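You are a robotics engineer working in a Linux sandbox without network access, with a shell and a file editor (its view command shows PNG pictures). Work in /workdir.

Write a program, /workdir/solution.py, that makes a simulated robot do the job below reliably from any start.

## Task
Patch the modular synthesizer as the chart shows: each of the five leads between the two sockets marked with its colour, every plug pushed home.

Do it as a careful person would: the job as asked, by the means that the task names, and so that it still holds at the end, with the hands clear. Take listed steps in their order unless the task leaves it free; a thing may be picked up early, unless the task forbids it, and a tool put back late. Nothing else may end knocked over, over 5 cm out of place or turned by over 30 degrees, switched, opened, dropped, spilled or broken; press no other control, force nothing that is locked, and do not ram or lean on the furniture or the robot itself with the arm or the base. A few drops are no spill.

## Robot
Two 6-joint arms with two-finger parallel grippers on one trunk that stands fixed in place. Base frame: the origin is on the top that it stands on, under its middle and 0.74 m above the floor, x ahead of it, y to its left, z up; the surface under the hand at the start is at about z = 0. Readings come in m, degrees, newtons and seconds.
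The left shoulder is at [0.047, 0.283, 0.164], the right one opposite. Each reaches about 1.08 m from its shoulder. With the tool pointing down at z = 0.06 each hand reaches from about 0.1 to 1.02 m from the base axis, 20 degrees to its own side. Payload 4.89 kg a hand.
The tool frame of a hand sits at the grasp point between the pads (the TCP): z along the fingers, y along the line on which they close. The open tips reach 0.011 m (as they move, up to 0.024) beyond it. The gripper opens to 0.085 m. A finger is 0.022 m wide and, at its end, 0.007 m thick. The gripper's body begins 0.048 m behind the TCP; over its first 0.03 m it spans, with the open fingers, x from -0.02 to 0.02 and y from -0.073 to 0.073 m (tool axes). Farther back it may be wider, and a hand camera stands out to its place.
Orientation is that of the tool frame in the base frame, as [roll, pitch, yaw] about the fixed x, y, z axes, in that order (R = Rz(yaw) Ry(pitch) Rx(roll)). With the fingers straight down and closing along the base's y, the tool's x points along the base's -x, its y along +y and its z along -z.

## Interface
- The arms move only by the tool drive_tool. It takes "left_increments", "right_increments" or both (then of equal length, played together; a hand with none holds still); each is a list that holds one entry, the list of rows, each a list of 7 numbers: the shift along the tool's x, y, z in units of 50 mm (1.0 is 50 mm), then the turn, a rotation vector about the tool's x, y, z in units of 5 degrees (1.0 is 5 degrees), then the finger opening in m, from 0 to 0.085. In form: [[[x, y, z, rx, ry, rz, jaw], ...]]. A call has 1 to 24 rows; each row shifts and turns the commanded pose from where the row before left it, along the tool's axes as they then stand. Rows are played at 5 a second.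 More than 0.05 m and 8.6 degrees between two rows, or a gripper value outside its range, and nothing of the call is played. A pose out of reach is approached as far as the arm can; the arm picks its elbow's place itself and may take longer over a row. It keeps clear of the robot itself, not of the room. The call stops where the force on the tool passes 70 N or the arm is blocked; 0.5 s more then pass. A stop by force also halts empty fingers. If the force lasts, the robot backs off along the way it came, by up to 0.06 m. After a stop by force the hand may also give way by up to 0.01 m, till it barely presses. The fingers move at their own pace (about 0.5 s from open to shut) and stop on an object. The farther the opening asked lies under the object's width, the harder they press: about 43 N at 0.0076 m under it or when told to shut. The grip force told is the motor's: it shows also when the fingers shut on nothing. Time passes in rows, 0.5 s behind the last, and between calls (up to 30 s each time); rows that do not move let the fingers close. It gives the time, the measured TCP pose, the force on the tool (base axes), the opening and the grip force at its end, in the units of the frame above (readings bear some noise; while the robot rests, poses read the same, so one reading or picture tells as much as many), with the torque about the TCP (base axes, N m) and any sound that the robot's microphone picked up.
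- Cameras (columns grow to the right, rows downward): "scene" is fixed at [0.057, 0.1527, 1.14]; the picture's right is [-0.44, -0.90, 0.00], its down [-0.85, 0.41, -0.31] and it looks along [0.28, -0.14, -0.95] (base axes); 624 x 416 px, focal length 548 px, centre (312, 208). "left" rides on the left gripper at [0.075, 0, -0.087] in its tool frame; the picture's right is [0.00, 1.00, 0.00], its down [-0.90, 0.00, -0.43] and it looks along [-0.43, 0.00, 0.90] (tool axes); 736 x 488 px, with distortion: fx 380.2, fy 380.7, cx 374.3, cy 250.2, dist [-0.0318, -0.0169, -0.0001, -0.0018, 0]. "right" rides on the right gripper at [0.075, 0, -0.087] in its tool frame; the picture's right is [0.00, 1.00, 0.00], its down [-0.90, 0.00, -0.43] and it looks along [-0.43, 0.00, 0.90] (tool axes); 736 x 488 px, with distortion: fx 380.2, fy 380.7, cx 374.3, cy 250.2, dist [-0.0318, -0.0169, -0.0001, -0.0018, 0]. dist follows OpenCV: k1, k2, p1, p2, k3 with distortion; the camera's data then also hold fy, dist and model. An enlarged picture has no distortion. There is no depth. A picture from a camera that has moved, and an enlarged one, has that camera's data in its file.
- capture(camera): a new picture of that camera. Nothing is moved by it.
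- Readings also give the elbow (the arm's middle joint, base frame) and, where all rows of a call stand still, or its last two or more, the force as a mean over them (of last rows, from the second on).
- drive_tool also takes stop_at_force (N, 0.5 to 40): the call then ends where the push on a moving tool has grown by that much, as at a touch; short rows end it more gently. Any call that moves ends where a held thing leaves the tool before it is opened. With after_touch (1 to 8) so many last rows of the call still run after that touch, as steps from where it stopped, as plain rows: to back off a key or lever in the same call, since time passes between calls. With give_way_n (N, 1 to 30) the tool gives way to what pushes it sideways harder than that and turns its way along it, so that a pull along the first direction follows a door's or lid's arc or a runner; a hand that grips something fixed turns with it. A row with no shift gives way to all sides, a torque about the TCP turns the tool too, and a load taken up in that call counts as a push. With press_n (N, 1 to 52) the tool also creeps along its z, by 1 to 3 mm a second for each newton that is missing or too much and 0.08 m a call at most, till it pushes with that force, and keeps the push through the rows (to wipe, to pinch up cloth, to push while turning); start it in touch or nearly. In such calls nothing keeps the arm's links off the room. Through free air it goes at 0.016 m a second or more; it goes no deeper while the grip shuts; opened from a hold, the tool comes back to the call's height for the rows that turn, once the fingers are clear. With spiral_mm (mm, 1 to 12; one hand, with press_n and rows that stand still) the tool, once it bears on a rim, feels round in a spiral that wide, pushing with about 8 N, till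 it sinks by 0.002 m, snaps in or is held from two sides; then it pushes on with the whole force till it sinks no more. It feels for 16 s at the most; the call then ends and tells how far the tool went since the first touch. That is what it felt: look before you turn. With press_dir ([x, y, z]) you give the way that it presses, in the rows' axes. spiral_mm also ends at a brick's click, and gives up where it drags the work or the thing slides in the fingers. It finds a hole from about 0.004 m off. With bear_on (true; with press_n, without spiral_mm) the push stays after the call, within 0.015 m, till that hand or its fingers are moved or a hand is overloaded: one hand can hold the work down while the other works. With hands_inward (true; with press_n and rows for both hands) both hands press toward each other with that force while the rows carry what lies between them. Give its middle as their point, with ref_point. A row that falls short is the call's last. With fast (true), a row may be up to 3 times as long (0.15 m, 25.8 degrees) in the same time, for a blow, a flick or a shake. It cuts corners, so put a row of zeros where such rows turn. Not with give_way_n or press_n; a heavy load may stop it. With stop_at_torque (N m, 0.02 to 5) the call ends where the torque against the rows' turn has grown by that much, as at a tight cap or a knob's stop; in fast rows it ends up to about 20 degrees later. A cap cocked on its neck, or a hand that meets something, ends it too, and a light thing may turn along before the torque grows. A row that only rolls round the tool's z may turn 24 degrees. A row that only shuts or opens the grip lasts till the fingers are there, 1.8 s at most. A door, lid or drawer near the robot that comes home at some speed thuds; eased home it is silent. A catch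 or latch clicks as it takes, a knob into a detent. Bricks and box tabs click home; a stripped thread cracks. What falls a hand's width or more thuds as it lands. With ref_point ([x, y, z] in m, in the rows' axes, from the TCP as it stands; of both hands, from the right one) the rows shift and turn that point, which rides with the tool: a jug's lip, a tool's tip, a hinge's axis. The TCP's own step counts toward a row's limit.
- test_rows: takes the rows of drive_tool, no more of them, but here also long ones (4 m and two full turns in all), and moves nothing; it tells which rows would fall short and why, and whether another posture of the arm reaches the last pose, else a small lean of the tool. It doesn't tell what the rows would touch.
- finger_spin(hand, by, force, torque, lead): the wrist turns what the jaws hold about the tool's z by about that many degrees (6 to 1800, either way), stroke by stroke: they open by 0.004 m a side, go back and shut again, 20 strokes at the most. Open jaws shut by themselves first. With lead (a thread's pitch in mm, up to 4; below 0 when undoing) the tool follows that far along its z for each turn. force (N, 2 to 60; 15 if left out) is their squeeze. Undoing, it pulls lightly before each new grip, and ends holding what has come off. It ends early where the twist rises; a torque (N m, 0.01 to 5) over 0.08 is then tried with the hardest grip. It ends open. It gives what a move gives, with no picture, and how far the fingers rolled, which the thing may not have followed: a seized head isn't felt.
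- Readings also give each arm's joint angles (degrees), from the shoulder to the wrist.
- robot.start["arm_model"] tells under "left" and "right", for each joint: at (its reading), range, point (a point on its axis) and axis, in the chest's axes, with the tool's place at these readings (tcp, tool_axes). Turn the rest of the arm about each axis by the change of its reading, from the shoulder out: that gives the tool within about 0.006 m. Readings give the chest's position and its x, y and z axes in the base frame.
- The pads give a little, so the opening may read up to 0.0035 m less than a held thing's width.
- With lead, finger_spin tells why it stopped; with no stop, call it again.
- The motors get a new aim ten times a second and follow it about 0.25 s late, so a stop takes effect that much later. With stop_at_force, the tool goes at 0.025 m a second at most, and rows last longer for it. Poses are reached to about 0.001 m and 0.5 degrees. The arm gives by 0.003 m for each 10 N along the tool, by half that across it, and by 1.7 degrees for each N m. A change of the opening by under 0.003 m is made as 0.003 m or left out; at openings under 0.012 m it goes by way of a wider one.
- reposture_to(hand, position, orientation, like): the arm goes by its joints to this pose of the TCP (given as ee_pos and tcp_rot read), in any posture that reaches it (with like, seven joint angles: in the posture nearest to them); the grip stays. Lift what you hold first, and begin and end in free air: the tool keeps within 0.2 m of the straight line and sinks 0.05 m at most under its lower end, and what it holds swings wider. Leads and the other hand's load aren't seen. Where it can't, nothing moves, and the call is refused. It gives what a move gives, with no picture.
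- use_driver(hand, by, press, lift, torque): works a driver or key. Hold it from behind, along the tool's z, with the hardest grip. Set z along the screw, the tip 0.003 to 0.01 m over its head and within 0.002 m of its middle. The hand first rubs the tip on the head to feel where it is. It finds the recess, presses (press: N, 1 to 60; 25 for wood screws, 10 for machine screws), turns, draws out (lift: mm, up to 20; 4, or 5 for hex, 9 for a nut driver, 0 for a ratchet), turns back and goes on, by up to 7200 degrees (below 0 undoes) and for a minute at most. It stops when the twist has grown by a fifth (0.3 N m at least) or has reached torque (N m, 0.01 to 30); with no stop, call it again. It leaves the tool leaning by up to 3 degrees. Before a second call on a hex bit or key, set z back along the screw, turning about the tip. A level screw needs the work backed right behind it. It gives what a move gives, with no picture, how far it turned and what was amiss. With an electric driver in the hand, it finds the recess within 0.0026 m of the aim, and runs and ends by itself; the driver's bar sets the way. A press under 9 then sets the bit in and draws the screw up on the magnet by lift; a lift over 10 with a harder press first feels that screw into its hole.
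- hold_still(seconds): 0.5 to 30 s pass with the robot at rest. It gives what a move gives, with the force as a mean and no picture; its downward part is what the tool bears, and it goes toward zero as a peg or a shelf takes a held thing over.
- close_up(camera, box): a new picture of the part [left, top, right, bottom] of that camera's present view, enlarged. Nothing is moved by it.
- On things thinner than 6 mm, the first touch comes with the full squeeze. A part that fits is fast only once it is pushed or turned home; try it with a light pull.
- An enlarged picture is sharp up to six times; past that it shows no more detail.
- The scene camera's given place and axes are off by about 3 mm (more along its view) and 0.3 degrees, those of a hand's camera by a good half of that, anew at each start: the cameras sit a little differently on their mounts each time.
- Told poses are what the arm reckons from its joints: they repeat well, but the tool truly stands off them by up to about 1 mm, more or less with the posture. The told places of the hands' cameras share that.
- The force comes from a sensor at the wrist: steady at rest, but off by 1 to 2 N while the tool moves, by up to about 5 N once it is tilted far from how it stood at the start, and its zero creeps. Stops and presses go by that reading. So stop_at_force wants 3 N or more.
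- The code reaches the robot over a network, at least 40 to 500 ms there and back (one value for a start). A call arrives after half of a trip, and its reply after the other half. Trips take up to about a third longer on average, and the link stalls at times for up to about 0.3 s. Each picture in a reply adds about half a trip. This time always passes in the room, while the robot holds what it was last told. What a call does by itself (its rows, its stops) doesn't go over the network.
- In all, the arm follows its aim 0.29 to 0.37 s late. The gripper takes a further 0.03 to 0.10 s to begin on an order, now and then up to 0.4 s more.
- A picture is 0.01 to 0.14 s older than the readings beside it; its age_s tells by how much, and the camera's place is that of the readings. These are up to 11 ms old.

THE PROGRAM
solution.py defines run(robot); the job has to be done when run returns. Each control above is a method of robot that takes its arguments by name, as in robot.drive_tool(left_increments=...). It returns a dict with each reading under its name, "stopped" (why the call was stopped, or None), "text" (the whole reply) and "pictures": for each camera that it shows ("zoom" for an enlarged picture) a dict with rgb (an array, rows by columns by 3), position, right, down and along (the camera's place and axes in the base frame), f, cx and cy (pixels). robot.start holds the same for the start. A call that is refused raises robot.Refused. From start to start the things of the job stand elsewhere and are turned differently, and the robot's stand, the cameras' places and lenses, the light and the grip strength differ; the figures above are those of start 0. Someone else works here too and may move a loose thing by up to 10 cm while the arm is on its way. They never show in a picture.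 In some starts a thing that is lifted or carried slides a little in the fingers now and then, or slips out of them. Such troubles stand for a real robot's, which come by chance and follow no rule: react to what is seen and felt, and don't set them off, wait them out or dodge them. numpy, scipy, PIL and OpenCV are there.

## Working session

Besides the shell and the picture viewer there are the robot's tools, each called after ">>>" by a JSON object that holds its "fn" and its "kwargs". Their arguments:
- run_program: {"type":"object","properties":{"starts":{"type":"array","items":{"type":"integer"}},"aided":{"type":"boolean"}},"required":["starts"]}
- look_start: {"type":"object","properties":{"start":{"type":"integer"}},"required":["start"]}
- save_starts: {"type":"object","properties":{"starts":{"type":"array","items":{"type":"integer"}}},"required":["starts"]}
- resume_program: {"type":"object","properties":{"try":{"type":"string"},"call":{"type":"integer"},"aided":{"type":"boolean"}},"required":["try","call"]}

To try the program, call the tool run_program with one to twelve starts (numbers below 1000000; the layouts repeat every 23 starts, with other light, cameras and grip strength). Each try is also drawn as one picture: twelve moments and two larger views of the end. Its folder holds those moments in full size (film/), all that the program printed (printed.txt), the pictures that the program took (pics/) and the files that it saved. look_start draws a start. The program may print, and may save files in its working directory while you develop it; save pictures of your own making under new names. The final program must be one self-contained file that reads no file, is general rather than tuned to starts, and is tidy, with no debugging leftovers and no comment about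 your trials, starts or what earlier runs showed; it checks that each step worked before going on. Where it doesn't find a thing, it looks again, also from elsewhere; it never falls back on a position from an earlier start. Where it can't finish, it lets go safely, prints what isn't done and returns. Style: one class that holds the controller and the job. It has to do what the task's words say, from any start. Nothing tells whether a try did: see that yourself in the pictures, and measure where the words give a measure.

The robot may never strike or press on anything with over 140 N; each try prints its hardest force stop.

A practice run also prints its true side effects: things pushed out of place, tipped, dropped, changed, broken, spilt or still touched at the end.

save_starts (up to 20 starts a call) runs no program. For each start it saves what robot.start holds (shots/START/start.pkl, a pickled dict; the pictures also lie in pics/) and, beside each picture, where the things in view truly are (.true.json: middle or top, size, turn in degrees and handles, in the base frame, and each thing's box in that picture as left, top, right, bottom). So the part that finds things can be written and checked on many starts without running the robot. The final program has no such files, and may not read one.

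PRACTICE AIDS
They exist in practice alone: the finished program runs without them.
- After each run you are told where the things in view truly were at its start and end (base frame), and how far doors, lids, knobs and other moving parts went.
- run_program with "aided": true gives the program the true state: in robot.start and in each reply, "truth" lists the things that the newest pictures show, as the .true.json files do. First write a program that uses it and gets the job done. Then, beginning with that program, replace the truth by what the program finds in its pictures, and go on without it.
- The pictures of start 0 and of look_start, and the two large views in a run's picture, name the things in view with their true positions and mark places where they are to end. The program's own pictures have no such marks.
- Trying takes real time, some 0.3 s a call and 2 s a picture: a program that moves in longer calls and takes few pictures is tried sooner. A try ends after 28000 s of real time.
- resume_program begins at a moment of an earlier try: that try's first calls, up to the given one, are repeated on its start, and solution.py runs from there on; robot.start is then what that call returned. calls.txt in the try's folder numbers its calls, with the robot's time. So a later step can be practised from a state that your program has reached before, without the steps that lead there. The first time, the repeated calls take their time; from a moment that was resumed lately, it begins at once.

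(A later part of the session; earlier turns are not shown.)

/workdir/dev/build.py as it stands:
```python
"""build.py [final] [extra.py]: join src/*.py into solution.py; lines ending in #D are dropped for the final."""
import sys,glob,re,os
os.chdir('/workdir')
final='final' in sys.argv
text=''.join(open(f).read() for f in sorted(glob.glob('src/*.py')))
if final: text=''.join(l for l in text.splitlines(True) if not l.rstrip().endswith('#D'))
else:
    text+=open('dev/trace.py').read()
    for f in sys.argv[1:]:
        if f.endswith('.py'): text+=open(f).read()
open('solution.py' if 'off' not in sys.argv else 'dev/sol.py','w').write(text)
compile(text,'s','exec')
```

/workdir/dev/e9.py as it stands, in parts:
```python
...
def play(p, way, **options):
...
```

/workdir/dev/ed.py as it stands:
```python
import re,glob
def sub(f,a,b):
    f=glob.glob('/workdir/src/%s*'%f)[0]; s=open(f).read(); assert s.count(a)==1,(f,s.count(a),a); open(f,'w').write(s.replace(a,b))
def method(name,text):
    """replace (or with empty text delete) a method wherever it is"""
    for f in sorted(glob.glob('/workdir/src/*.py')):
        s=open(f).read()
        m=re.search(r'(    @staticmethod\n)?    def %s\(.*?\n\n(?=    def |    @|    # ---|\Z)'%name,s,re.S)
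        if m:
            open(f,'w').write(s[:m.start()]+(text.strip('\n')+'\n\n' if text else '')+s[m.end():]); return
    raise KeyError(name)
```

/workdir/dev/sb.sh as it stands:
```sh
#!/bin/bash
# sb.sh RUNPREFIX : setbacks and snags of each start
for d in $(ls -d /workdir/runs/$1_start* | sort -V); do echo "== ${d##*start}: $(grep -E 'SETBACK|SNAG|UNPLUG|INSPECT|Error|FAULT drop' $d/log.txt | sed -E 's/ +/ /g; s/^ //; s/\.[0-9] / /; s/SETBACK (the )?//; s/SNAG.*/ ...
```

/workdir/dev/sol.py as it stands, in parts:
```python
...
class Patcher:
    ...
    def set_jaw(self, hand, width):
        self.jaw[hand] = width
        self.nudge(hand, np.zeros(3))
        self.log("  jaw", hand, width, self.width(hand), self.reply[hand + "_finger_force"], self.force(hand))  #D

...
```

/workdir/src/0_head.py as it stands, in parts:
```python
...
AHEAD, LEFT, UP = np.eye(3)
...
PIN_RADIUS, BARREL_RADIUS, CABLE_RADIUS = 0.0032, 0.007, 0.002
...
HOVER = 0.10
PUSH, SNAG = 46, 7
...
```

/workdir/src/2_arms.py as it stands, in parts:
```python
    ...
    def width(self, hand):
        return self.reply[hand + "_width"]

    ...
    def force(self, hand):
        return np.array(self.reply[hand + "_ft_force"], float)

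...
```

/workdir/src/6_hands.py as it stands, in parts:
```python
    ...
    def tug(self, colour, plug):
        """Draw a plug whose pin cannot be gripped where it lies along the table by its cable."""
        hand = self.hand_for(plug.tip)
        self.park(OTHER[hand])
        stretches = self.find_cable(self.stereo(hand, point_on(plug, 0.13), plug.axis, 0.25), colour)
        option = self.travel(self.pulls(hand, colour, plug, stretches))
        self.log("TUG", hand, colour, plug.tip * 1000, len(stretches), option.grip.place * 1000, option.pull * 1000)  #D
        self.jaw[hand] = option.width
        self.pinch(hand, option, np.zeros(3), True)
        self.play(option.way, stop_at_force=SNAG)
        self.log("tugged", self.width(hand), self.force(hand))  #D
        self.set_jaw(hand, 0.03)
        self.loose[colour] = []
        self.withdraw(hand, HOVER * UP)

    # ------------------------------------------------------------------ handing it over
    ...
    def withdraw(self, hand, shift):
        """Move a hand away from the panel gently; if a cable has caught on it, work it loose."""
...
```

>>> {"fn": "run_program", "kwargs": {"starts": [1,2,5], "aided": true}}

```text
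start 1: the program ran to its end; ended at 287 s after 135 calls; force stops 0; side effects: none; picture: runs/029_start1/film.png
truly, at the start (base frame, m): yellow patch lead middle [0.446, 0.399, 0.006]; yellow patch plug middle [0.364, 0.302, 0.007], turned -25.0 degrees; yellow patch plug middle [0.403, 0.274, 0.007], turned -46.0 degrees; blue patch lead middle [0.241, -0.35, 0.003]; blue patch plug middle [0.187, -0.232, 0.007], turned 4.0 degrees; blue patch plug middle [0.233, -0.22, 0.007], turned -148.0 degrees; green patch lead middle [0.479, 0.393, 0.005]; green patch plug middle [0.512, 0.267, 0.007], turned -157.0 degrees; green patch plug middle [0.563, 0.292, 0.007], turned -152.0 degrees; purple patch lead middle [0.449, -0.444, 0.003]; purple patch plug middle [0.359, -0.35, 0.007], turned 11.0 degrees; purple patch plug middle [0.399, -0.324, 0.007], turned 16.0 degrees; patch chart middle [0.624, -0.019, 0.133], turned -92.0 degrees
truly, at the end (base frame, m): red patch lead middle [0.122, 0.272, 0.003]; red patch plug middle [0.129, 0.118, 0.007], turned 18.0 degrees; red patch plug middle [0.269, 0.245, 0.007], turned -124.0 degrees; yellow patch lead middle [0.408, 0.447, 0.006]; yellow patch plug middle [0.37, 0.327, 0.007], turned -8.0 degrees; yellow patch plug middle [0.393, 0.317, 0.007], turned -7.0 degrees; blue patch lead middle [0.23, -0.412, 0.003]; blue patch plug middle [0.203, -0.27, 0.007], turned -5.0 degrees; blue patch plug middle [0.326, -0.313, 0.007], turned -77.0 degrees; green patch lead middle [0.434, 0.451, 0.004]; green patch plug middle [0.48, 0.331, 0.007], turned -152.0 degrees; green patch plug middle [0.526, 0.357, 0.007], turned -149.0 degrees; purple patch lead middle [0.449, -0.444, 0.003]; purple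 patch plug middle [0.359, -0.35, 0.007], turned 11.0 degrees; purple patch plug middle [0.399, -0.324, 0.007], turned 16.0 degrees

start 2: the program ran to its end; ended at 279 s after 133 calls; force stops 0; side effects: none; picture: runs/029_start2/film.png
truly, at the start (base frame, m): yellow patch lead middle [0.405, 0.419, 0.003]; yellow patch plug middle [0.371, 0.294, 0.007], turned 15.0 degrees; yellow patch plug middle [0.419, 0.29, 0.007], turned 168.0 degrees; blue patch lead middle [0.233, -0.415, 0.003]; blue patch plug middle [0.211, -0.287, 0.007], turned -141.0 degrees; green patch lead middle [0.553, 0.382, 0.003]; green patch plug middle [0.526, 0.255, 0.007], turned 127.0 degrees; green patch plug middle [0.574, 0.254, 0.007], turned 145.0 degrees; purple patch lead middle [0.523, -0.445, 0.003]; purple patch plug middle [0.432, -0.352, 0.007], turned 11.0 degrees; purple patch plug middle [0.472, -0.325, 0.007], turned 16.0 degrees; patch chart middle [0.628, -0.029, 0.133], turned -87.0 degrees
truly, at the end (base frame, m): red patch lead middle [0.259, 0.418, 0.003]; red patch plug middle [0.225, 0.28, 0.007], turned 7.0 degrees; red patch plug middle [0.345, 0.311, 0.007], turned 71.0 degrees; yellow patch lead middle [0.405, 0.419, 0.003]; yellow patch plug middle [0.371, 0.294, 0.007], turned 15.0 degrees; yellow patch plug middle [0.419, 0.29, 0.007], turned 168.0 degrees; blue patch lead middle [0.325, -0.469, 0.003]; blue patch plug middle [0.223, -0.364, 0.007], turned 29.0 degrees; blue patch plug middle [0.339, -0.339, 0.007], turned -19.0 degrees; green patch lead middle [0.532, 0.415, 0.003]; green patch plug middle [0.53, 0.277, 0.007], turned 123.0 degrees; green patch plug middle [0.606, 0.311, 0.007], turned 37.0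 degrees; purple patch lead middle [0.523, -0.445, 0.003]; purple patch plug middle [0.432, -0.352, 0.007], turned 11.0 degrees; purple patch plug middle [0.472, -0.325, 0.007], turned 16.0 degrees

start 5: the program ran to its end; ended at 278 s after 135 calls; force stops 0; side effects: none; picture: runs/029_start5/film.png
truly, at the start (base frame, m): red patch lead middle [0.224, 0.353, 0.003]; red patch plug middle [0.133, 0.26, 0.007], turned -1.0 degrees; red patch plug middle [0.173, 0.234, 0.007], turned 134.0 degrees; yellow patch lead middle [0.396, 0.376, 0.003]; yellow patch plug middle [0.306, 0.281, 0.007], turned -14.0 degrees; yellow patch plug middle [0.348, 0.257, 0.007], turned 136.0 degrees; blue patch lead middle [0.21, -0.298, 0.003]; blue patch plug middle [0.117, -0.207, 0.007], turned 25.0 degrees; blue patch plug middle [0.157, -0.18, 0.007], turned -127.0 degrees; green patch lead middle [0.488, 0.386, 0.003]; green patch plug middle [0.45, 0.264, 0.007], turned 39.0 degrees; green patch plug middle [0.497, 0.255, 0.007], turned 141.0 degrees; purple patch lead middle [0.396, -0.424, 0.003]; purple patch plug middle [0.336, -0.309, 0.007], turned -6.0 degrees; purple patch plug middle [0.382, -0.295, 0.007], turned 0.0 degrees; patch chart middle [0.543, -0.015, 0.133], turned -93.0 degrees
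truly, at the end (base frame, m): red patch lead middle [0.281, 0.353, 0.006]; red patch plug middle [0.144, 0.269, 0.007], turned 127.0 degrees; red patch plug middle [0.312, 0.22, 0.007], turned -177.0 degrees; yellow patch lead middle [0.395, 0.376, 0.003]; yellow patch plug middle [0.305, 0.281, 0.007], turned 145.0 degrees; yellow patch plug middle [0.348, 0.257, 0.007], turned 125.0 degrees; blue patch lead middle [0.275, -0.385, 0.003]; blue patch plug middle [0.273, -0.259, 0.007], turned 2.0 degrees; green patch lead middle [0.523, 0.422, 0.003]; green patch plug middle [0.445, 0.325, 0.007], turned 143.0 degrees; green patch plug middle [0.498, 0.287, 0.007], turned 31.0 degrees; purple patch lead middle [0.396, -0.424, 0.003]; purple patch plug middle [0.336, -0.309, 0.007], turned -6.0 degrees; purple patch plug middle [0.382, -0.295, 0.007], turned 0.0 degrees
```

```bash
cd /workdir; for s in 1 2 5; do grep -E 'TUG|tugged|BEFORE|AFTER|SETBACK|jaw|SNAG' runs/029_start$s/log.txt | sed -E 's/ +/ /g; s/array//g' | cut -c1-170; done
```

```text
 84.2 BEFORE [(([525.28, 237.31, 7. ]), ([ 0.43, -0.9 , 0. ])), (([578.24, 263. , 7. ]), ([ 0.5 , -0.87, 0. ]))]
 96.5 TUG left green [525.28 237.31 7. ] 22 [494.66 302.23 25.5 ] [-40. 69.28 0. ]
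 102.8 jaw left 0.000 0.008 41.900 [ 0.1 -0.3 -0.2]
 107.8 tugged 0.008 [ 0.2 -0.8 -0.1]
 108.9 jaw left 0.030 0.030 0.100 [ 0.2 -0.8 0.1]
 130.3 AFTER [(([497.2 , 302.29, 7. ]), ([ 0.54, -0.84, -0. ])), (([542.91, 329.05, 7. ]), ([ 0.55, -0.84, 0. ]))]
 141.3 BEFORE [(([ 223.75, -187.19, 7. ]), ([-0.25, 0.97, 0. ])), (([ 177.72, -199.05, 7. ]), ([-0.25, 0.97, 0. ]))]
 148.2 TUG right blue [ 223.75 -187.19 7. ] 43 [ 243.5 -265.4 27.05] [ 70. -121.24 0. ]
 154.3 jaw right 0.000 0.004 42.100 [-0.4 0.4 0.8]
 161.7 tugged 0.004 [-0.7 0.7 0.2]
 163.2 jaw right 0.030 0.030 0.100 [-0.5 0.5 0.5]
 206.8 AFTER [(([ 201.93, -236.31, 7. ]), ([-0.04, 1. , -0. ])), (([ 341.81, -284.02, 7. ]), ([0.49, 0.87, 0. ]))]
 218.6 BEFORE [(([146.92, 81.54, 7. ]), ([ 0.49, -0.87, 0. ])), (([188.43, 105.08, 7. ]), ([ 0.49, -0.87, 0. ]))]
 239.9 TUG left red [146.92 81.54 7. ] 46 [145.52 183.24 27.05] [ 70. 121.24 0. ]
 246.1 jaw left 0.000 0.003 41.500 [ 2.1 -0.8 1. ]
 253.5 tugged 0.003 [ 1.2 -1.6 0.8]
 254.6 jaw left 0.030 0.030 0.100 [ 1.5 -1.8 1.1]
 271.5 AFTER [(([298.82, 231.44, 7. ]), ([ 0.91, -0.4 , 0. ])), (([135.26, 84.64, 7. ]), ([ 0.2 , -0.98, -0. ]))]
 84.3 BEFORE [(([573.73, 220.44, 7. ]), ([-0.02, -1. , 0. ])), (([525.85, 221.53, 7. ]), ([-0.02, -1. , -0. ]))]
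 94.9 TUG left green [573.73 220.44 7. ] 39 [575.86 305.27 25.5 ] [13.89 78.78 0. ]
 100.9 jaw left 0.000 0.003 43.200 [-0.3 0. -0.6]
 105.9 tugged 0.003 [ 0.3 -0.8 -1.2]
 107.0 jaw left 0.030 0.029 0.000 [-0.2 -0.5 -0.7]
 128.3 AFTER [(([534.18, 243.98, 7. ]), ([ 0.12, -0.99, 0. ])), (([618.67, 279.94, 7. ]), ([ 0.37, -0.93, 0. ]))]
 138.5 BEFORE [(([ 198.68, -255.91, 7. ]), ([-0.35, 0.94, 0. ]))]
 150.9 TUG right blue [ 198.68 -255.91 7. ] 38 [ 247.22 -374.93 27.58] [131.56 -47.88 0. ]
 157.0 jaw right 0.000 0.003 42.500 [-1.3 -0.1 -0.8]
 164.3 tugged 0.003 [-1.1 1.2 -1. ]
 165.5 jaw right 0.030 0.030 0.000 [-1.6 1.3 -0.4]
 212.5 AFTER [(([ 202.61, -336.56, 7. ]), ([-0.6, 0.8, 0. ])), (([ 330.87, -307.13, 7. ]), ([-0.22, 0.98, 0. ]))]
 221.3 BEFORE [(([237.94, 190.54, 7. ]), ([-0.34, -0.94, 0. ])), (([193.21, 206.62, 7. ]), ([-0.34, -0.94, 0. ]))]
 233.8 TUG left red [237.94 190.54 7. ] 40 [265.49 268.74 26.8 ] [ 70. 121.24 0. ]
 239.9 jaw left 0.000 0.003 42.500 [-0.7 -0.2 -0.2]
 247.3 tugged 0.003 [-0.9 -0.4 -0.6]
 248.5 jaw left 0.030 0.030 0.100 [-1.1 -0.3 0.1]
 266.9 AFTER [(([359.96, 280.07, 7. ]), ([ 0.43, -0.9 , -0. ])), (([223.04, 245.6 , 7. ]), ([-0.07, -1. , 0. ]))]
 83.0 BEFORE [(([444.98, 230.91, 7. ]), ([-0.14, -0.99, 0. ])), (([495.41, 221.71, 7. ]), ([-0.05, -1. , 0. ]))]
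 90.2 TUG left green [444.98 230.91 7. ] 32 [457.17 317.53 25.5 ] [13.89 78.78 0. ]
 96.2 jaw left 0.000 0.003 32.100 [ 0.1 -0.7 0.2]
 101.1 tugged 0.003 [-0.2 -0.6 -0.2]
 102.2 jaw left 0.030 0.030 0.000 [-0.4 -0.7 0.1]
 124.1 AFTER [(([430.51, 294.14, 7. ]), ([-0.41, -0.91, 0. ])), (([487.62, 254.7 , 7. ]), ([-0.29, -0.96, 0. ]))]
 135.1 BEFORE [(([ 136.69, -151.47, 7. ]), ([-0.58, 0.82, 0. ])), (([ 97.53, -178.98, 7. ]), ([-0.58, 0.82, 0. ]))]
 152.1 TUG right blue [ 136.69 -151.47 7. ] 39 [ 211.44 -252.92 27.58] [107.25 -89.99 0. ]
 157.9 jaw right 0.000 0.003 32.000 [1.2 0. 0.4]
 165.2 tugged 0.003 [0.3 0.4 0. ]
 166.2 jaw right 0.030 0.030 0.100 [0.3 0.2 0.1]
 213.0 AFTER [(([ 262.49, -226.54, 7. ]), ([-0.31, 0.95, 0. ])), (([ 168.46, -246.81, 7. ]), ([-0.52, 0.85, 0. ]))]
 222.0 BEFORE [(([113.69, 232.19, 7. ]), ([-0.56, -0.83, 0. ])), (([153.29, 205.35, 7. ]), ([-0.56, -0.83, 0. ]))]
 234.6 TUG left red [113.69 232.19 7. ] 44 [207.87 278.45 27.54] [140. 0. 0.]
 240.4 jaw left 0.000 0.004 31.400 [-0.4 -0.8 -0.2]
 247.7 tugged 0.004 [-0.1 -0.7 -0.7]
 248.7 jaw left 0.030 0.029 0.000 [-0.1 -0.6 -0.6]
 267.7 AFTER [(([117.24, 247.84, 7. ]), ([-0.78, -0.62, 0. ])), (([302.65, 187.72, 7. ]), ([-0.25, -0.97, -0. ]))]
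```

```bash
cd /workdir; cat > /tmp/a.py <<'E'
from ed import *
sub('6','''        self.play(option.way, stop_at_force=SNAG)
        self.log("tugged", self.width(hand), self.force(hand))  #D
        self.set_jaw(hand, 0.03)
        self.loose[colour] = []
        self.withdraw(hand, HOVER * UP)
''','''        if self.width(hand) > CABLE_RADIUS:
            self.play(option.way, stop_at_force=SNAG)
            self.loose[colour] = []
        self.log("tugged", self.width(hand), self.force(hand))  #D
        self.set_jaw(hand, 0.03)
        self.withdraw(hand, HOVER * UP)
''')
E
dev/py /tmp/a.py; python3 dev/build.py dev/e9.py
```

```text
(no output)
```

>>> {"fn": "run_program", "kwargs": {"starts": [69,70,71,72,73,74,75,76,77,78,79,80]}}

```text
start 69: the program ran to its end; ended at 2014 s after 870 calls; force stops 0; side effects: none; picture: runs/030_start69/film.png
truly, at the start (base frame, m): red patch lead middle [0.225, 0.267, 0.003]; red patch plug middle [0.186, 0.143, 0.007], turned 26.0 degrees; red patch plug middle [0.233, 0.137, 0.007], turned 161.0 degrees; yellow patch lead middle [0.315, 0.361, 0.003]; yellow patch plug middle [0.268, 0.241, 0.007], turned 8.0 degrees; yellow patch plug middle [0.314, 0.232, 0.007], turned 162.0 degrees; blue patch plug middle [0.123, -0.22, 0.007], turned 12.0 degrees; blue patch plug middle [0.168, -0.201, 0.007], turned -140.0 degrees; green patch lead middle [0.563, 0.398, 0.003]; green patch plug middle [0.487, 0.293, 0.007], turned 104.0 degrees; green patch plug middle [0.531, 0.273, 0.007], turned 121.0 degrees; purple patch lead middle [0.431, -0.383, 0.003]; purple patch plug middle [0.401, -0.257, 0.007], turned -20.0 degrees; purple patch plug middle [0.449, -0.254, 0.007], turned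 -14.0 degrees; patch chart middle [0.625, -0.022, 0.133], turned -90.0 degrees
truly, at the end (base frame, m): red patch lead middle [0.323, 0.1, 0.09]; red patch plug middle [0.387, 0.059, 0.066], turned -80.0 degrees; red patch plug middle [0.387, 0.133, 0.066], turned 91.0 degrees; yellow patch lead middle [0.39, 0.037, 0.128]; yellow patch plug middle [0.337, 0.133, 0.066], turned -4.0 degrees; yellow patch plug middle [0.387, -0.089, 0.066], turned 67.0 degrees; blue patch lead middle [0.412, 0.061, 0.125]; blue patch plug middle [0.337, 0.059, 0.066], turned -135.0 degrees; blue patch plug middle [0.387, -0.015, 0.066], turned -140.0 degrees; green patch lead middle [0.306, -0.121, 0.112]; green patch plug middle [0.287, -0.015, 0.066], turned 125.0 degrees; green patch plug middle [0.387, -0.163, 0.066], turned -34.0 degrees; purple patch lead middle [0.28, -0.158, 0.098]; purple patch plug middle [0.337, -0.163, 0.066], turned 92.0 degrees; purple patch plug middle [0.337, -0.089, 0.066], turned -137.0 degrees
10

start 70: the program ran to its end; ended at 2428 s after 1152 calls; force stops 0; side effects: none; picture: runs/030_start70/film.png
truly, at the start (base frame, m): red patch lead middle [0.089, 0.234, 0.003]; red patch plug middle [0.131, 0.112, 0.007], turned 63.0 degrees; red patch plug middle [0.173, 0.135, 0.007], turned -162.0 degrees; yellow patch lead middle [0.446, 0.399, 0.006]; yellow patch plug middle [0.364, 0.302, 0.007], turned -25.0 degrees; yellow patch plug middle [0.403, 0.274, 0.007], turned -46.0 degrees; blue patch lead middle [0.241, -0.35, 0.003]; blue patch plug middle [0.187, -0.232, 0.007], turned 4.0 degrees; blue patch plug middle [0.233, -0.22, 0.007], turned -148.0 degrees; green patch lead middle [0.479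, 0.393, 0.005]; green patch plug middle [0.512, 0.267, 0.007], turned -157.0 degrees; green patch plug middle [0.563, 0.292, 0.007], turned -152.0 degrees; purple patch lead middle [0.449, -0.444, 0.003]; purple patch plug middle [0.359, -0.35, 0.007], turned 11.0 degrees; purple patch plug middle [0.399, -0.324, 0.007], turned 16.0 degrees; patch chart middle [0.624, -0.019, 0.133], turned -92.0 degrees
truly, at the end (base frame, m): red patch lead middle [0.361, 0.153, 0.097]; red patch plug middle [0.387, 0.059, 0.066], turned -173.0 degrees; red patch plug middle [0.387, 0.133, 0.066], turned -102.0 degrees; yellow patch lead middle [0.313, 0.003, 0.102]; yellow patch plug middle [0.337, 0.133, 0.066], turned -90.0 degrees; yellow patch plug middle [0.387, -0.089, 0.066], turned -114.0 degrees; blue patch lead middle [0.401, 0.071, 0.133]; blue patch plug middle [0.337, 0.059, 0.066], turned -120.0 degrees; blue patch plug middle [0.387, -0.015, 0.066], turned -54.0 degrees; green patch lead middle [0.379, -0.064, 0.118]; green patch plug middle [0.387, -0.163, 0.068], turned -155.0 degrees; green patch plug middle [0.287, -0.015, 0.066], turned -33.0 degrees; purple patch lead middle [0.371, -0.153, 0.086]; purple patch plug middle [0.337, -0.089, 0.066], turned -90.0 degrees; purple patch plug middle [0.337, -0.163, 0.066], turned -132.0 degrees
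10

start 71: the program ran to its end; ended at 1733 s after 808 calls; force stops 0; side effects: none; picture: runs/030_start71/film.png
truly, at the start (base frame, m): red patch lead middle [0.27, 0.351, 0.003]; red patch plug middle [0.204, 0.239, 0.007], turned 13.0 degrees; red patch plug middle [0.249, 0.223, 0.007], turned 148.0 degrees; yellow patch lead middle [0.406, 0.418, 0.003]; yellow patch plug middle [0.371, 0.293, 0.007], turned 15.0 degrees; yellow patch plug middle [0.419, 0.289, 0.007], turned 168.0 degrees; blue patch lead middle [0.233, -0.415, 0.003]; blue patch plug middle [0.166, -0.304, 0.007], turned 11.0 degrees; blue patch plug middle [0.211, -0.287, 0.007], turned -142.0 degrees; green patch lead middle [0.553, 0.382, 0.003]; green patch plug middle [0.526, 0.255, 0.007], turned 127.0 degrees; green patch plug middle [0.574, 0.254, 0.007], turned 145.0 degrees; purple patch lead middle [0.523, -0.445, 0.003]; purple patch plug middle [0.432, -0.352, 0.007], turned 11.0 degrees; purple patch plug middle [0.472, -0.325, 0.007], turned 16.0 degrees; patch chart middle [0.628, -0.03, 0.133], turned -87.0 degrees
truly, at the end (base frame, m): red patch lead middle [0.439, 0.136, 0.121]; red patch plug middle [0.387, 0.133, 0.066], turned -110.0 degrees; red patch plug middle [0.387, 0.059, 0.066], turned -6.0 degrees; yellow patch lead middle [0.321, 0.013, 0.101]; yellow patch plug middle [0.337, 0.133, 0.066], turned -27.0 degrees; yellow patch plug middle [0.387, -0.089, 0.066], turned 11.0 degrees; blue patch lead middle [0.414, 0.056, 0.106]; blue patch plug middle [0.337, 0.059, 0.066], turned -123.0 degrees; blue patch plug middle [0.387, -0.015, 0.066], turned -129.0 degrees; green patch lead middle [0.316, -0.126, 0.122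]; green patch plug middle [0.387, -0.163, 0.066], turned 128.0 degrees; green patch plug middle [0.287, -0.015, 0.066], turned -88.0 degrees; purple patch lead middle [0.331, -0.168, 0.094]; purple patch plug middle [0.337, -0.163, 0.066], turned 47.0 degrees; purple patch plug middle [0.337, -0.089, 0.066], turned 46.0 degrees
10

start 72: the program ran to its end; ended at 1776 s after 793 calls; force stops 0; side effects: none; picture: runs/030_start72/film.png
truly, at the start (base frame, m): red patch lead middle [0.171, 0.248, 0.003]; red patch plug middle [0.151, 0.12, 0.007], turned 148.0 degrees; yellow patch lead middle [0.39, 0.399, 0.003]; yellow patch plug middle [0.355, 0.274, 0.007], turned 14.0 degrees; yellow patch plug middle [0.403, 0.27, 0.007], turned 168.0 degrees; blue patch lead middle [0.221, -0.422, 0.003]; blue patch plug middle [0.248, -0.295, 0.007], turned -32.0 degrees; blue patch plug middle [0.292, -0.314, 0.007], turned 175.0 degrees; green patch lead middle [0.485, 0.354, 0.003]; green patch plug middle [0.453, 0.229, 0.007], turned 125.0 degrees; green patch plug middle [0.501, 0.226, 0.007], turned 142.0 degrees; purple patch lead middle [0.469, -0.394, 0.003]; purple patch plug middle [0.409, -0.279, 0.007], turned -5.0 degrees; purple patch plug middle [0.455, -0.265, 0.007], turned 0.0 degrees; patch chart middle [0.634, 0.104, 0.133], turned -90.0 degrees
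truly, at the end (base frame, m): red patch lead middle [0.332, 0.102, 0.101]; red patch plug middle [0.387, 0.133, 0.066], turned -13.0 degrees; red patch plug middle [0.387, 0.059, 0.066], turned -101.0 degrees; yellow patch lead middle [0.336, 0.013, 0.124]; yellow patch plug middle [0.387, -0.089, 0.066], turned 129.0 degrees; yellow patch plug middle [0.337, 0.133, 0.066], turned -118.0 degrees; blue patch lead middle [0.401, 0.072, 0.128]; blue patch plug middle [0.337, 0.059, 0.066], turned -109.0 degrees; blue patch plug middle [0.387, -0.015, 0.066], turned -74.0 degrees; green patch lead middle [0.302, -0.101, 0.1]; green patch plug middle [0.287, -0.015, 0.066], turned 77.0 degrees; green patch plug middle [0.387, -0.163, 0.066], turned 18.0 degrees; purple patch lead middle [0.386, -0.164, 0.112]; purple patch plug middle [0.337, -0.163, 0.066], turned 91.0 degrees; purple patch plug middle [0.337, -0.089, 0.066], turned 8.0 degrees
10

start 73: the program ran to its end; ended at 2646 s after 1110 calls; force stops 0; side effects: none; picture: runs/030_start73/film.png
truly, at the start (base frame, m): red patch lead middle [0.237, 0.316, 0.003]; red patch plug middle [0.192, 0.194, 0.007], turned 23.0 degrees; red patch plug middle [0.239, 0.186, 0.007], turned 158.0 degrees; yellow patch lead middle [0.345, 0.398, 0.003]; yellow patch plug middle [0.352, 0.269, 0.007], turned 33.0 degrees; yellow patch plug middle [0.398, 0.28, 0.007], turned -174.0 degrees; blue patch lead middle [0.295, -0.458, 0.003]; blue patch plug middle [0.28, -0.329, 0.007], turned -14.0 degrees; blue patch plug middle [0.328, -0.333, 0.007], turned -166.0 degrees; green patch lead middle [0.588, 0.391, 0.003]; green patch plug middle [0.522, 0.28, 0.007], turned 108.0 degrees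; green patch plug middle [0.567, 0.263, 0.007], turned 126.0 degrees; purple patch lead middle [0.447, -0.443, 0.003]; purple patch plug middle [0.382, -0.331, 0.007], turned -3.0 degrees; purple patch plug middle [0.427, -0.315, 0.007], turned 2.0 degrees; patch chart middle [0.615, -0.044, 0.133], turned -89.0 degrees
truly, at the end (base frame, m): red patch lead middle [0.439, 0.134, 0.099]; red patch plug middle [0.387, 0.133, 0.066], turned -111.0 degrees; red patch plug middle [0.387, 0.059, 0.066], turned -1.0 degrees; yellow patch lead middle [0.399, 0.03, 0.131]; yellow patch plug middle [0.387, -0.089, 0.066], turned -161.0 degrees; yellow patch plug middle [0.337, 0.133, 0.066], turned -161.0 degrees; blue patch lead middle [0.326, 0.008, 0.15]; blue patch plug middle [0.337, 0.059, 0.066], turned -48.0 degrees; blue patch plug middle [0.387, -0.015, 0.066], turned 152.0 degrees; green patch lead middle [0.313, -0.136, 0.106]; green patch plug middle [0.387, -0.163, 0.066], turned 133.0 degrees; green patch plug middle [0.287, -0.015, 0.066], turned -136.0 degrees; purple patch lead middle [0.392, -0.15, 0.093]; purple patch plug middle [0.337, -0.089, 0.066], turned 162.0 degrees; purple patch plug middle [0.337, -0.163, 0.066], turned 122.0 degrees
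10

start 74: the program ran to its end; ended at 3352 s after 1273 calls; force stops 0; side effects: none; picture: runs/030_start74/film.png
truly, at the start (base frame, m): yellow patch lead middle [0.396, 0.376, 0.003]; yellow patch plug middle [0.348, 0.257, 0.007], turned 136.0 degrees; blue patch lead middle [0.21, -0.298, 0.003]; green patch lead middle [0.488, 0.386, 0.003]; green patch plug middle [0.45, 0.264, 0.007], turned 39.0 degrees; green patch plug middle [0.497, 0.255, 0.007], turned 141.0 degrees; purple patch lead middle [0.396, -0.424, 0.003]; purple patch plug middle [0.336, -0.309, 0.007], turned -6.0 degrees; purple patch plug middle [0.382, -0.295, 0.007], turned 0.0 degrees; patch chart middle [0.543, -0.015, 0.133], turned -93.0 degrees
truly, at the end (base frame, m): red patch lead middle [0.326, 0.145, 0.102]; red patch plug middle [0.337, 0.059, 0.066], turned 96.0 degrees; red patch plug middle [0.337, 0.133, 0.066], turned -144.0 degrees; yellow patch lead middle [0.345, 0.031, 0.098]; yellow patch plug middle [0.337, -0.089, 0.066], turned 75.0 degrees; blue patch lead middle [0.366, 0.048, 0.1]; blue patch plug middle [0.337, -0.015, 0.066], turned 110.0 degrees; green patch lead middle [0.552, 0.233, 0.006]; green patch plug middle [0.447, 0.246, 0.007], turned -56.0 degrees; green patch plug middle [0.474, 0.303, 0.008], turned 167.0 degrees; purple patch lead middle [0.338, -0.168, 0.118]; purple patch plug middle [0.287, -0.089, 0.066], turned -160.0 degrees
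Not patched: green (the green plug is no longer where it was seen).
8

start 75: the program ran to its end; ended at 2515 s after 1173 calls; force stops 0; side effects: none; picture: runs/030_start75/film.png
truly, at the start (base frame, m): red patch lead middle [0.21, 0.294, 0.003]; red patch plug middle [0.15, 0.179, 0.007], turned 16.0 degrees; red patch plug middle [0.195, 0.165, 0.007], turned 151.0 degrees; yellow patch lead middle [0.367, 0.405, 0.004]; yellow patch plug middle [0.339, 0.273, 0.007], turned 100.0 degrees; yellow patch plug middle [0.382, 0.284, 0.007], turned -88.0 degrees; blue patch lead middle [0.253, -0.301, 0.003]; blue patch plug middle [0.168, -0.202, 0.007], turned 20.0 degrees; blue patch plug middle [0.21, -0.178, 0.007], turned -132.0 degrees; green patch lead middle [0.437, 0.366, 0.005]; green patch plug middle [0.425, 0.244, 0.007], turned -177.0 degrees; green patch plug middle [0.473, 0.235, 0.007], turned 7.0 degrees; purple patch lead middle [0.344, -0.434, 0.003]; purple patch plug middle [0.323, -0.306, 0.007], turned -27.0 degrees; purple patch plug middle [0.371, -0.307, 0.007], turned -20.0 degrees; patch chart middle [0.624, 0.066, 0.133], turned -90.0 degrees
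truly, at the end (base frame, m): red patch lead middle [0.374, 0.16, 0.099]; red patch plug middle [0.387, 0.059, 0.066], turned 173.0 degrees; red patch plug middle [0.387, 0.133, 0.066], turned -114.0 degrees; yellow patch lead middle [0.334, 0.012, 0.099]; yellow patch plug middle [0.337, 0.133, 0.066], turned 139.0 degrees; yellow patch plug middle [0.387, -0.089, 0.066], turned -89.0 degrees; blue patch lead middle [0.406, 0.067, 0.125]; blue patch plug middle [0.337, 0.059, 0.066], turned -113.0 degrees; blue patch plug middle [0.387, -0.015, 0.066], turned -80.0 degrees; green patch lead middle [0.33, -0.131, 0.149]; green patch plug middle [0.287, -0.015, 0.066], turned -24.0 degrees; green patch plug middle [0.387, -0.163, 0.066], turned -56.0 degrees; purple patch lead middle [0.323, -0.187, 0.096]; purple patch plug middle [0.337, -0.089, 0.066], turned 157.0 degrees; purple patch plug middle [0.337, -0.163, 0.066], turned 118.0 degrees
10

start 76: the program ran to its end; ended at 1718 s after 751 calls; force stops 0; side effects: none; picture: runs/030_start76/film.png
truly, at the start (base frame, m): red patch lead middle [0.189, 0.272, 0.003]; red patch plug middle [0.154, 0.147, 0.007], turned 28.0 degrees; red patch plug middle [0.202, 0.142, 0.007], turned 163.0 degrees; yellow patch lead middle [0.353, 0.39, 0.003]; yellow patch plug middle [0.33, 0.262, 0.007], turned 20.0 degrees; yellow patch plug middle [0.378, 0.262, 0.007], turned 173.0 degrees; blue patch lead middle [0.223, -0.383, 0.003]; blue patch plug middle [0.132, -0.291, 0.007], turned 24.0 degrees; blue patch plug middle [0.172, -0.264, 0.007], turned -128.0 degrees; green patch lead middle [0.518, 0.35, 0.003]; green patch plug middle [0.456, 0.237, 0.007], turned 110.0 degrees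; green patch plug middle [0.501, 0.222, 0.007], turned 128.0 degrees; purple patch lead middle [0.48, -0.38, 0.003]; purple patch plug middle [0.519, -0.256, 0.007], turned -51.0 degrees; purple patch plug middle [0.561, -0.279, 0.007], turned -46.0 degrees; patch chart middle [0.64, 0.059, 0.133], turned -90.0 degrees
truly, at the end (base frame, m): red patch lead middle [0.353, 0.147, 0.095]; red patch plug middle [0.387, 0.059, 0.066], turned -70.0 degrees; red patch plug middle [0.387, 0.133, 0.066], turned -129.0 degrees; yellow patch lead middle [0.364, 0.001, 0.144]; yellow patch plug middle [0.337, 0.133, 0.066], turned 62.0 degrees; yellow patch plug middle [0.387, -0.089, 0.066], turned 130.0 degrees; blue patch lead middle [0.412, 0.061, 0.125]; blue patch plug middle [0.337, 0.059, 0.066], turned -112.0 degrees; blue patch plug middle [0.387, -0.015, 0.066], turned -66.0 degrees; green patch lead middle [0.311, -0.113, 0.153]; green patch plug middle [0.287, -0.015, 0.066], turned 20.0 degrees; green patch plug middle [0.387, -0.163, 0.066], turned 78.0 degrees; purple patch lead middle [0.377, -0.176, 0.106]; purple patch plug middle [0.337, -0.163, 0.066], turned 84.0 degrees; purple patch plug middle [0.337, -0.089, 0.066], turned -9.0 degrees
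10

start 77: the program ran to its end; ended at 2428 s after 910 calls; force stops 0; side effects: none; picture: runs/030_start77/film.png
truly, at the start (base frame, m): red patch lead middle [0.235, 0.349, 0.003]; red patch plug middle [0.233, 0.219, 0.007], turned 43.0 degrees; red patch plug middle [0.281, 0.227, 0.007], turned 178.0 degrees; yellow patch lead middle [0.341, 0.415, 0.003]; yellow patch plug middle [0.333, 0.286, 0.007], turned 26.0 degrees; yellow patch plug middle [0.381, 0.292, 0.007], turned -180.0 degrees; blue patch lead middle [0.305, -0.466, 0.005]; blue patch plug middle [0.272, -0.341, 0.007], turned -176.0 degrees; blue patch plug middle [0.332, -0.335, 0.007], turned -180.0 degrees; green patch lead middle [0.56, 0.379, 0.003]; green patch plug middle [0.486, 0.272, 0.007], turned 105.0 degrees; green patch plug middle [0.53, 0.253, 0.007], turned 122.0 degrees; purple patch lead middle [0.36, -0.406, 0.003]; purple patch plug middle [0.393, -0.286, 0.007], turned 157.0 degrees; purple patch plug middle [0.444, -0.299, 0.007], turned -54.0 degrees; patch chart middle [0.613, -0.028, 0.133], turned -91.0 degrees
truly, at the end (base frame, m): red patch lead middle [0.326, 0.092, 0.099]; red patch plug middle [0.387, 0.133, 0.066], turned -12.0 degrees; red patch plug middle [0.387, 0.059, 0.066], turned -14.0 degrees; yellow patch lead middle [0.35, -0.002, 0.117]; yellow patch plug middle [0.337, 0.133, 0.066], turned 63.0 degrees; yellow patch plug middle [0.387, -0.089, 0.066], turned 62.0 degrees; blue patch lead middle [0.409, 0.065, 0.121]; blue patch plug middle [0.337, 0.059, 0.066], turned -135.0 degrees; blue patch plug middle [0.387, -0.015, 0.066], turned -135.0 degrees; green patch lead middle [0.315, -0.113, 0.094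]; green patch plug middle [0.387, -0.163, 0.066], turned -132.0 degrees; green patch plug middle [0.287, -0.015, 0.066], turned -118.0 degrees; purple patch lead middle [0.386, -0.167, 0.097]; purple patch plug middle [0.337, -0.163, 0.066], turned 101.0 degrees; purple patch plug middle [0.337, -0.089, 0.066], turned -10.0 degrees
10

start 78: the program ran to its end; ended at 1957 s after 870 calls; force stops 0; side effects: none; picture: runs/030_start78/film.png
truly, at the start (base frame, m): red patch lead middle [0.331, 0.401, 0.004]; red patch plug middle [0.245, 0.304, 0.007], turned 150.0 degrees; red patch plug middle [0.287, 0.279, 0.007], turned 148.0 degrees; yellow patch lead middle [0.346, 0.409, 0.006]; yellow patch plug middle [0.352, 0.281, 0.007], turned -90.0 degrees; yellow patch plug middle [0.401, 0.29, 0.007], turned 35.0 degrees; blue patch lead middle [0.201, -0.361, 0.003]; blue patch plug middle [0.163, -0.237, 0.007], turned -3.0 degrees; blue patch plug middle [0.21, -0.231, 0.007], turned -156.0 degrees; green patch lead middle [0.516, 0.387, 0.003]; green patch plug middle [0.482, 0.262, 0.007], turned 124.0 degrees; green patch plug middle [0.53, 0.258, 0.007], turned 141.0 degrees; purple patch lead middle [0.305, -0.437, 0.003]; purple patch plug middle [0.329, -0.31, 0.007], turned -44.0 degrees; purple patch plug middle [0.374, -0.327, 0.007], turned -39.0 degrees; patch chart middle [0.634, -0.059, 0.133], turned -90.0 degrees
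truly, at the end (base frame, m): red patch lead middle [0.415, 0.13, 0.101]; red patch plug middle [0.387, 0.059, 0.066], turned 177.0 degrees; red patch plug middle [0.387, 0.133, 0.066], turned -93.0 degrees; yellow patch lead middle [0.411, 0.043, 0.128]; yellow patch plug middle [0.387, -0.089, 0.066], turned -170.0 degrees; yellow patch plug middle [0.337, 0.133, 0.066], turned 30.0 degrees; blue patch lead middle [0.403, 0.071, 0.126]; blue patch plug middle [0.337, 0.059, 0.066], turned -122.0 degrees; blue patch plug middle [0.387, -0.015, 0.066], turned -101.0 degrees; green patch lead middle [0.333, -0.129, 0.142]; green patch plug middle [0.387, -0.163, 0.066], turned -157.0 degrees; green patch plug middle [0.287, -0.015, 0.066], turned 177.0 degrees; purple patch lead middle [0.314, -0.185, 0.097]; purple patch plug middle [0.337, -0.089, 0.066], turned 131.0 degrees; purple patch plug middle [0.337, -0.163, 0.066], turned 104.0 degrees
10

start 79: the program ran to its end; ended at 2621 s after 1127 calls; force stops 0; side effects: none; picture: runs/030_start79/film.png
truly, at the start (base frame, m): red patch lead middle [0.167, 0.297, 0.003]; red patch plug middle [0.087, 0.194, 0.007], turned 6.0 degrees; red patch plug middle [0.13, 0.172, 0.007], turned 141.0 degrees; yellow patch lead middle [0.345, 0.409, 0.003]; yellow patch plug middle [0.269, 0.304, 0.007], turned -7.0 degrees; yellow patch plug middle [0.312, 0.284, 0.007], turned 147.0 degrees; blue patch plug middle [0.23, -0.327, 0.007], turned -23.0 degrees; blue patch plug middle [0.277, -0.338, 0.007], turned -176.0 degrees; green patch lead middle [0.551, 0.349, 0.003]; green patch plug middle [0.503, 0.228, 0.007], turned 117.0 degrees; green patch plug middle [0.55, 0.219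, 0.007], turned 135.0 degrees; purple patch lead middle [0.437, -0.415, 0.003]; purple patch plug middle [0.34, -0.327, 0.007], turned 15.0 degrees; purple patch plug middle [0.379, -0.298, 0.007], turned 20.0 degrees; patch chart middle [0.574, -0.056, 0.133], turned -91.0 degrees
truly, at the end (base frame, m): red patch lead middle [0.399, 0.099, 0.094]; red patch plug middle [0.337, 0.133, 0.066], turned 35.0 degrees; red patch plug middle [0.337, 0.059, 0.066], turned -143.0 degrees; yellow patch lead middle [0.35, 0.034, 0.121]; yellow patch plug middle [0.287, 0.133, 0.066], turned 163.0 degrees; yellow patch plug middle [0.337, -0.089, 0.066], turned 24.0 degrees; blue patch lead middle [0.357, 0.065, 0.114]; blue patch plug middle [0.287, 0.059, 0.066], turned -131.0 degrees; blue patch plug middle [0.337, -0.015, 0.066], turned -108.0 degrees; green patch lead middle [0.476, -0.017, 0.027]; green patch plug middle [0.444, -0.048, 0.009], turned -139.0 degrees; green patch plug middle [0.449, -0.135, 0.007], turned -18.0 degrees; purple patch lead middle [0.3, -0.19, 0.122]; purple patch plug middle [0.287, -0.089, 0.066], turned -163.0 degrees; purple patch plug middle [0.287, -0.163, 0.066], turned 131.0 degrees
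Not patched: green (no free way was found).
8

start 80: the program ran to its end; ended at 1728 s after 751 calls; force stops 0; side effects: none; picture: runs/030_start80/film.png
truly, at the start (base frame, m): red patch lead middle [0.264, 0.417, 0.003]; red patch plug middle [0.246, 0.288, 0.007], turned 35.0 degrees; red patch plug middle [0.294, 0.29, 0.007], turned 171.0 degrees; yellow patch lead middle [0.342, 0.478, 0.003]; yellow patch plug middle [0.332, 0.349, 0.007], turned 26.0 degrees; yellow patch plug middle [0.38, 0.354, 0.007], turned 179.0 degrees; blue patch plug middle [0.27, -0.263, 0.007], turned -26.0 degrees; blue patch plug middle [0.316, -0.276, 0.007], turned -178.0 degrees; green patch lead middle [0.534, 0.467, 0.003]; green patch plug middle [0.447, 0.371, 0.007], turned 97.0 degrees; green patch plug middle [0.488, 0.346, 0.007], turned 115.0 degrees; purple patch lead middle [0.36, -0.377, 0.003]; purple patch plug middle [0.395, -0.252, 0.007], turned -51.0 degrees; purple patch plug middle [0.438, -0.273, 0.007], turned -44.0 degrees; patch chart middle [0.622, 0.041, 0.133], turned -90.0 degrees
truly, at the end (base frame, m): red patch lead middle [0.389, 0.207, 0.098]; red patch plug middle [0.387, 0.109, 0.066], turned 153.0 degrees; red patch plug middle [0.387, 0.183, 0.066], turned -142.0 degrees; yellow patch lead middle [0.337, 0.059, 0.118]; yellow patch plug middle [0.387, -0.039, 0.066], turned 124.0 degrees; yellow patch plug middle [0.337, 0.183, 0.066], turned -128.0 degrees; blue patch lead middle [0.402, 0.106, 0.101]; blue patch plug middle [0.387, 0.035, 0.066], turned 71.0 degrees; blue patch plug middle [0.337, 0.109, 0.066], turned -94.0 degrees; green patch lead middle [0.289, -0.065, 0.102]; green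 patch plug middle [0.287, 0.035, 0.066], turned -83.0 degrees; green patch plug middle [0.387, -0.113, 0.066], turned 76.0 degrees; purple patch lead middle [0.375, -0.126, 0.102]; purple patch plug middle [0.337, -0.113, 0.066], turned 88.0 degrees; purple patch plug middle [0.337, -0.039, 0.066], turned 11.0 degrees
10
```

```bash
cd /workdir; dev/sb.sh 030 22; grep -E 'INSERT|pushed|standing 2 |INSPECT|SEIZE' runs/030_start70/log.txt | sed -E 's/ +/ /g; s/array//g' | tail -22 | cut -c1-200
```

```text
== 69: 243 FAULT drop left purple barrel [ 333.69 -2;253 purple plug has slipped from the fingers;626 FAULT drop left green barrel [287.51 -14.;633 green plug has slipped from the fingers;693 fingers did not close on the green pin;745 fingers did not close on the green pin;774 UNPLUG 2;820 FAULT drop right green barrel [ 498.93 -2;827 green plug has slipped from the fingers;2005 INSPECT [] {} 10;
== 70: 134 FAULT drop right purple barrel [ 423.49 -;139 purple plug has slipped from the fingers;205 FAULT drop left purple pin [ 388.25 -276.;210 purple plug has slipped from the fingers;767 green plug did not go home;991 UNPLUG 5;1034 FAULT drop left green barrel [316.16 154;1041 green plug has slipped from the fingers;1085 SNAG;1087 resist;2420 INSPECT [] {} 10;
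== 71: 137 FAULT drop right purple barrel [ 335.41 -;142 purple plug has slipped from the fingers;988 FAULT drop left yellow barrel [487.87 219;995 yellow plug has slipped from the fingers;1361 FAULT drop left yellow barrel [412.91 33;1366 yellow plug has slipped from the fingers;1726 INSPECT [] {} 10;
== 72: 402 FAULT drop right green barrel [ 386.61 -1;407 green plug has slipped from the fingers;492 SNAG;494 resist;496 SNAG;497 resist;499 SNAG;501 resist;503 SNAG;504 resist;597 SNAG;599 resist;796 SNAG;1769 INSPECT [10] {} 10;
== 73: 1285 FAULT drop left blue barrel [337.97 59.5;1291 blue plug has slipped from the fingers;1344 FAULT drop left blue pin [413.9 327.16 1;1352 blue plug has slipped from the fingers;1706 no loose blue plug;1830 UNPLUG 9;1846 SNAG;1851 resist;1854 SNAG;1857 resist;1867 SNAG;1871 resist;1993 SNAG;1995 resist;2073 fingers did not close on the blue pin;2139 FAULT drop left blue pin [449.85 250.31 ;2147 blue plug has slipped from the fingers;2366 no free way;2545 SNAG;2552 SNAG;2561 SNAG;2564 SNAG;
== 74: 361 green gone;413 green gone;457 green gone;514 green gone;640 FAULT drop right red barrel [337.44 59.24;647 red plug has slipped from the fingers;806 FAULT drop left red barrel [366.65 303.65;815 red plug has slipped from the fingers;968 FAULT drop left red barrel [474.41 297.69;977 red plug has slipped from the fingers;1041 no free way;1640 blue plug lies awkwardly in the left han;1829 green gone;1868 no free way;1929 green gone;1968 green gone;2242 a straight move is out of reach;2269 a straight move is out of reach;2301 a straight move is out of reach;2338 UNPLUG 12;2603 green gone;2636 green gone;
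== 75: 347 FAULT drop right green barrel [449.01 202;356 green plug has slipped from the fingers;1115 FAULT drop left yellow barrel [336.81 13;1120 yellow plug has slipped from the fingers;1219 UNPLUG 4;1227 FAULT drop right yellow barrel [385.59 -;1232 yellow plug has slipped from the fingers;1641 no free way;2028 yellow plug has slipped from the fingers;2235 INSPECT [] {11: 0.00} 10;2380 INSPECT [] {11: 0.00} 10;2504 INSPECT [] {} 10;
== 76: 760 FAULT drop right red barrel [387.6 58.85 ;766 red plug has slipped from the fingers;887 FAULT drop right red barrel [348.38 401.2;891 red plug has slipped from the fingers;1061 FAULT drop left yellow pin [353.21 239.3;1068 yellow plug has slipped from the fingers;1518 no free way;1710 INSPECT [] {} 10;
== 77: 437 FAULT drop right green barrel [ 526.01 -3;444 green plug has slipped from the fingers;883 FAULT drop right red barrel [500.12 194.9;892 red plug has slipped from the fingers;1099 UNPLUG 12;1238 UNPLUG 12;1244 FAULT drop left red barrel [385.85 132.3;1252 red plug has slipped from the fingers;1497 SNAG;1561 no free way;2418 INSPECT [] {} 10;
== 78: 401 FAULT drop right green barrel [ 386.71 -1;406 green plug has slipped from the fingers;544 FAULT drop left green barrel [287.06 44.4;551 green plug has slipped from the fingers;647 SNAG;650 resist;652 SNAG;653 resist;660 FAULT drop right green barrel [380.55 191;670 green plug has slipped from the fingers;998 SNAG;1001 resist;1005 SNAG;1009 SNAG;1214 UNPLUG 10;1948 INSPECT [] {} 10;
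== 79: 373 FAULT drop right green barrel [497.88 -59;387 green plug has slipped from the fingers;423 no free way;443 no free way;482 no free way;804 FAULT drop right blue pin [ 237.97 -294.0;811 blue plug has slipped from the fingers;1233 FAULT drop right yellow barrel [436.67 2;1241 yellow plug has slipped from the fingers;1445 UNPLUG 11;1703 no free way;1738 no free way;1760 no free way;1785 no free way;1822 no free way;1857 no free way;1891 no free way;1915 no free way;1941 no free way;1971 no free way;2001 no free way;2033 no free way;
== 80: 206 FAULT drop right purple pin [ 396.18 -380;212 purple plug has slipped from the fingers;558 FAULT drop left green barrel [ 336.81 -19;570 green plug has slipped from the fingers;1352 FAULT drop left blue barrel [337.47 109.;1358 blue plug has slipped from the fingers;1718 INSPECT [] {} 10;
 936.9 pushed 10:0 11:3 12:8 15:9 17:12 17:21 20:17 24:17 27:15 30:15* 31:21* 41.300
 969.4 SEIZE green 5
1242.0 INSERT right green 0 [ 386.83 -163.83 60.28] [ 0.77 -0.64 0. ]
1302.3 pushed 9:0 11:4 13:4 16:4 17:9 19:14 19:19 24:15 26:19 27:22 27:29 R 28:-2 28:6 28:14 29:21 30:26 30:33 R 28:-2 28:8 28:13 28:21 28:28 30:32 30:38 32:41 R 28:-2 28:7 28:16 28:23 29:30 30:34 31:
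1364.9 pushed 7:0 9:3 11:6 14:6 17:7 17:12 18:17 19:23 24:19 25:22 26:30 R 26:0 26:10 26:18 26:26 26:32 27:40 R 27:0 27:9 27:18 27:27 28:34 28:40 R 28:2 28:11 28:19 28:27 28:34 28:41 28:46 30:52 42.00
1412.5 pushed 7:0 9:4 12:2 15:4 15:8 17:13 20:13 23:14 25:16 26:22 26:28* 41.800
1531.8 INSERT left green 5 [287. -15.37 60.28] [ 0.26 -0.97 0. ]
1552.5 pushed 9:0 10:4 13:6 16:6 18:8 19:14 20:18 24:16 26:17 29:16* 30:21* 42.300
1679.7 INSERT left red 12 [387.28 132.48 60.28] [0.17 0.98 0. ]
1700.4 pushed 9:0 11:0 14:0 16:3 18:8 20:8 24:7 27:7 28:12* 28:19* 30:23* 41.600
1786.2 INSERT right red 9 [387.2 58.5 60.28] [0. 1. 0.]
1806.9 pushed 9:0 11:3 14:3 17:4 18:8 21:8 24:8 26:9 29:8* 29:16* 29:22* 42.300
1944.5 INSERT right yellow 4 [386.92 -89.61 60.28] [-0.34 -0.94 0. ]
1965.3 pushed 9:0 10:3 13:2 16:4 18:8 18:13 22:11 25:11 29:11* 29:17* 29:24* 41.700
2082.3 INSERT left yellow 11 [337.27 132.55 60.28] [-0.71 -0.71 0. ]
2103.2 pushed 9:0 10:3 13:3 16:3 17:8 18:13 19:19 24:14 27:14 29:16* 29:26* 41.900
2240.7 INSERT left blue 8 [337.16 58.55 60.28] [0.5 0.87 0. ]
2261.4 pushed 9:0 11:3 14:3 17:3 18:7 19:13 23:10 26:10 29:9* 29:15* 29:23* 41.500
2359.0 INSERT right blue 7 [387.06 -15.55 60.28] [-0.26 0.97 0. ]
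2381.0 pushed 8:0 10:4 12:7 14:8 17:8 18:12 20:18 23:16 26:16 29:16* 30:20* 30:27* 41.800
2398.9 standing 2 (1.0, 22, 6, ([0.1 , 0.22, 0.57]))
2420.4 INSPECT [] {} 10
```

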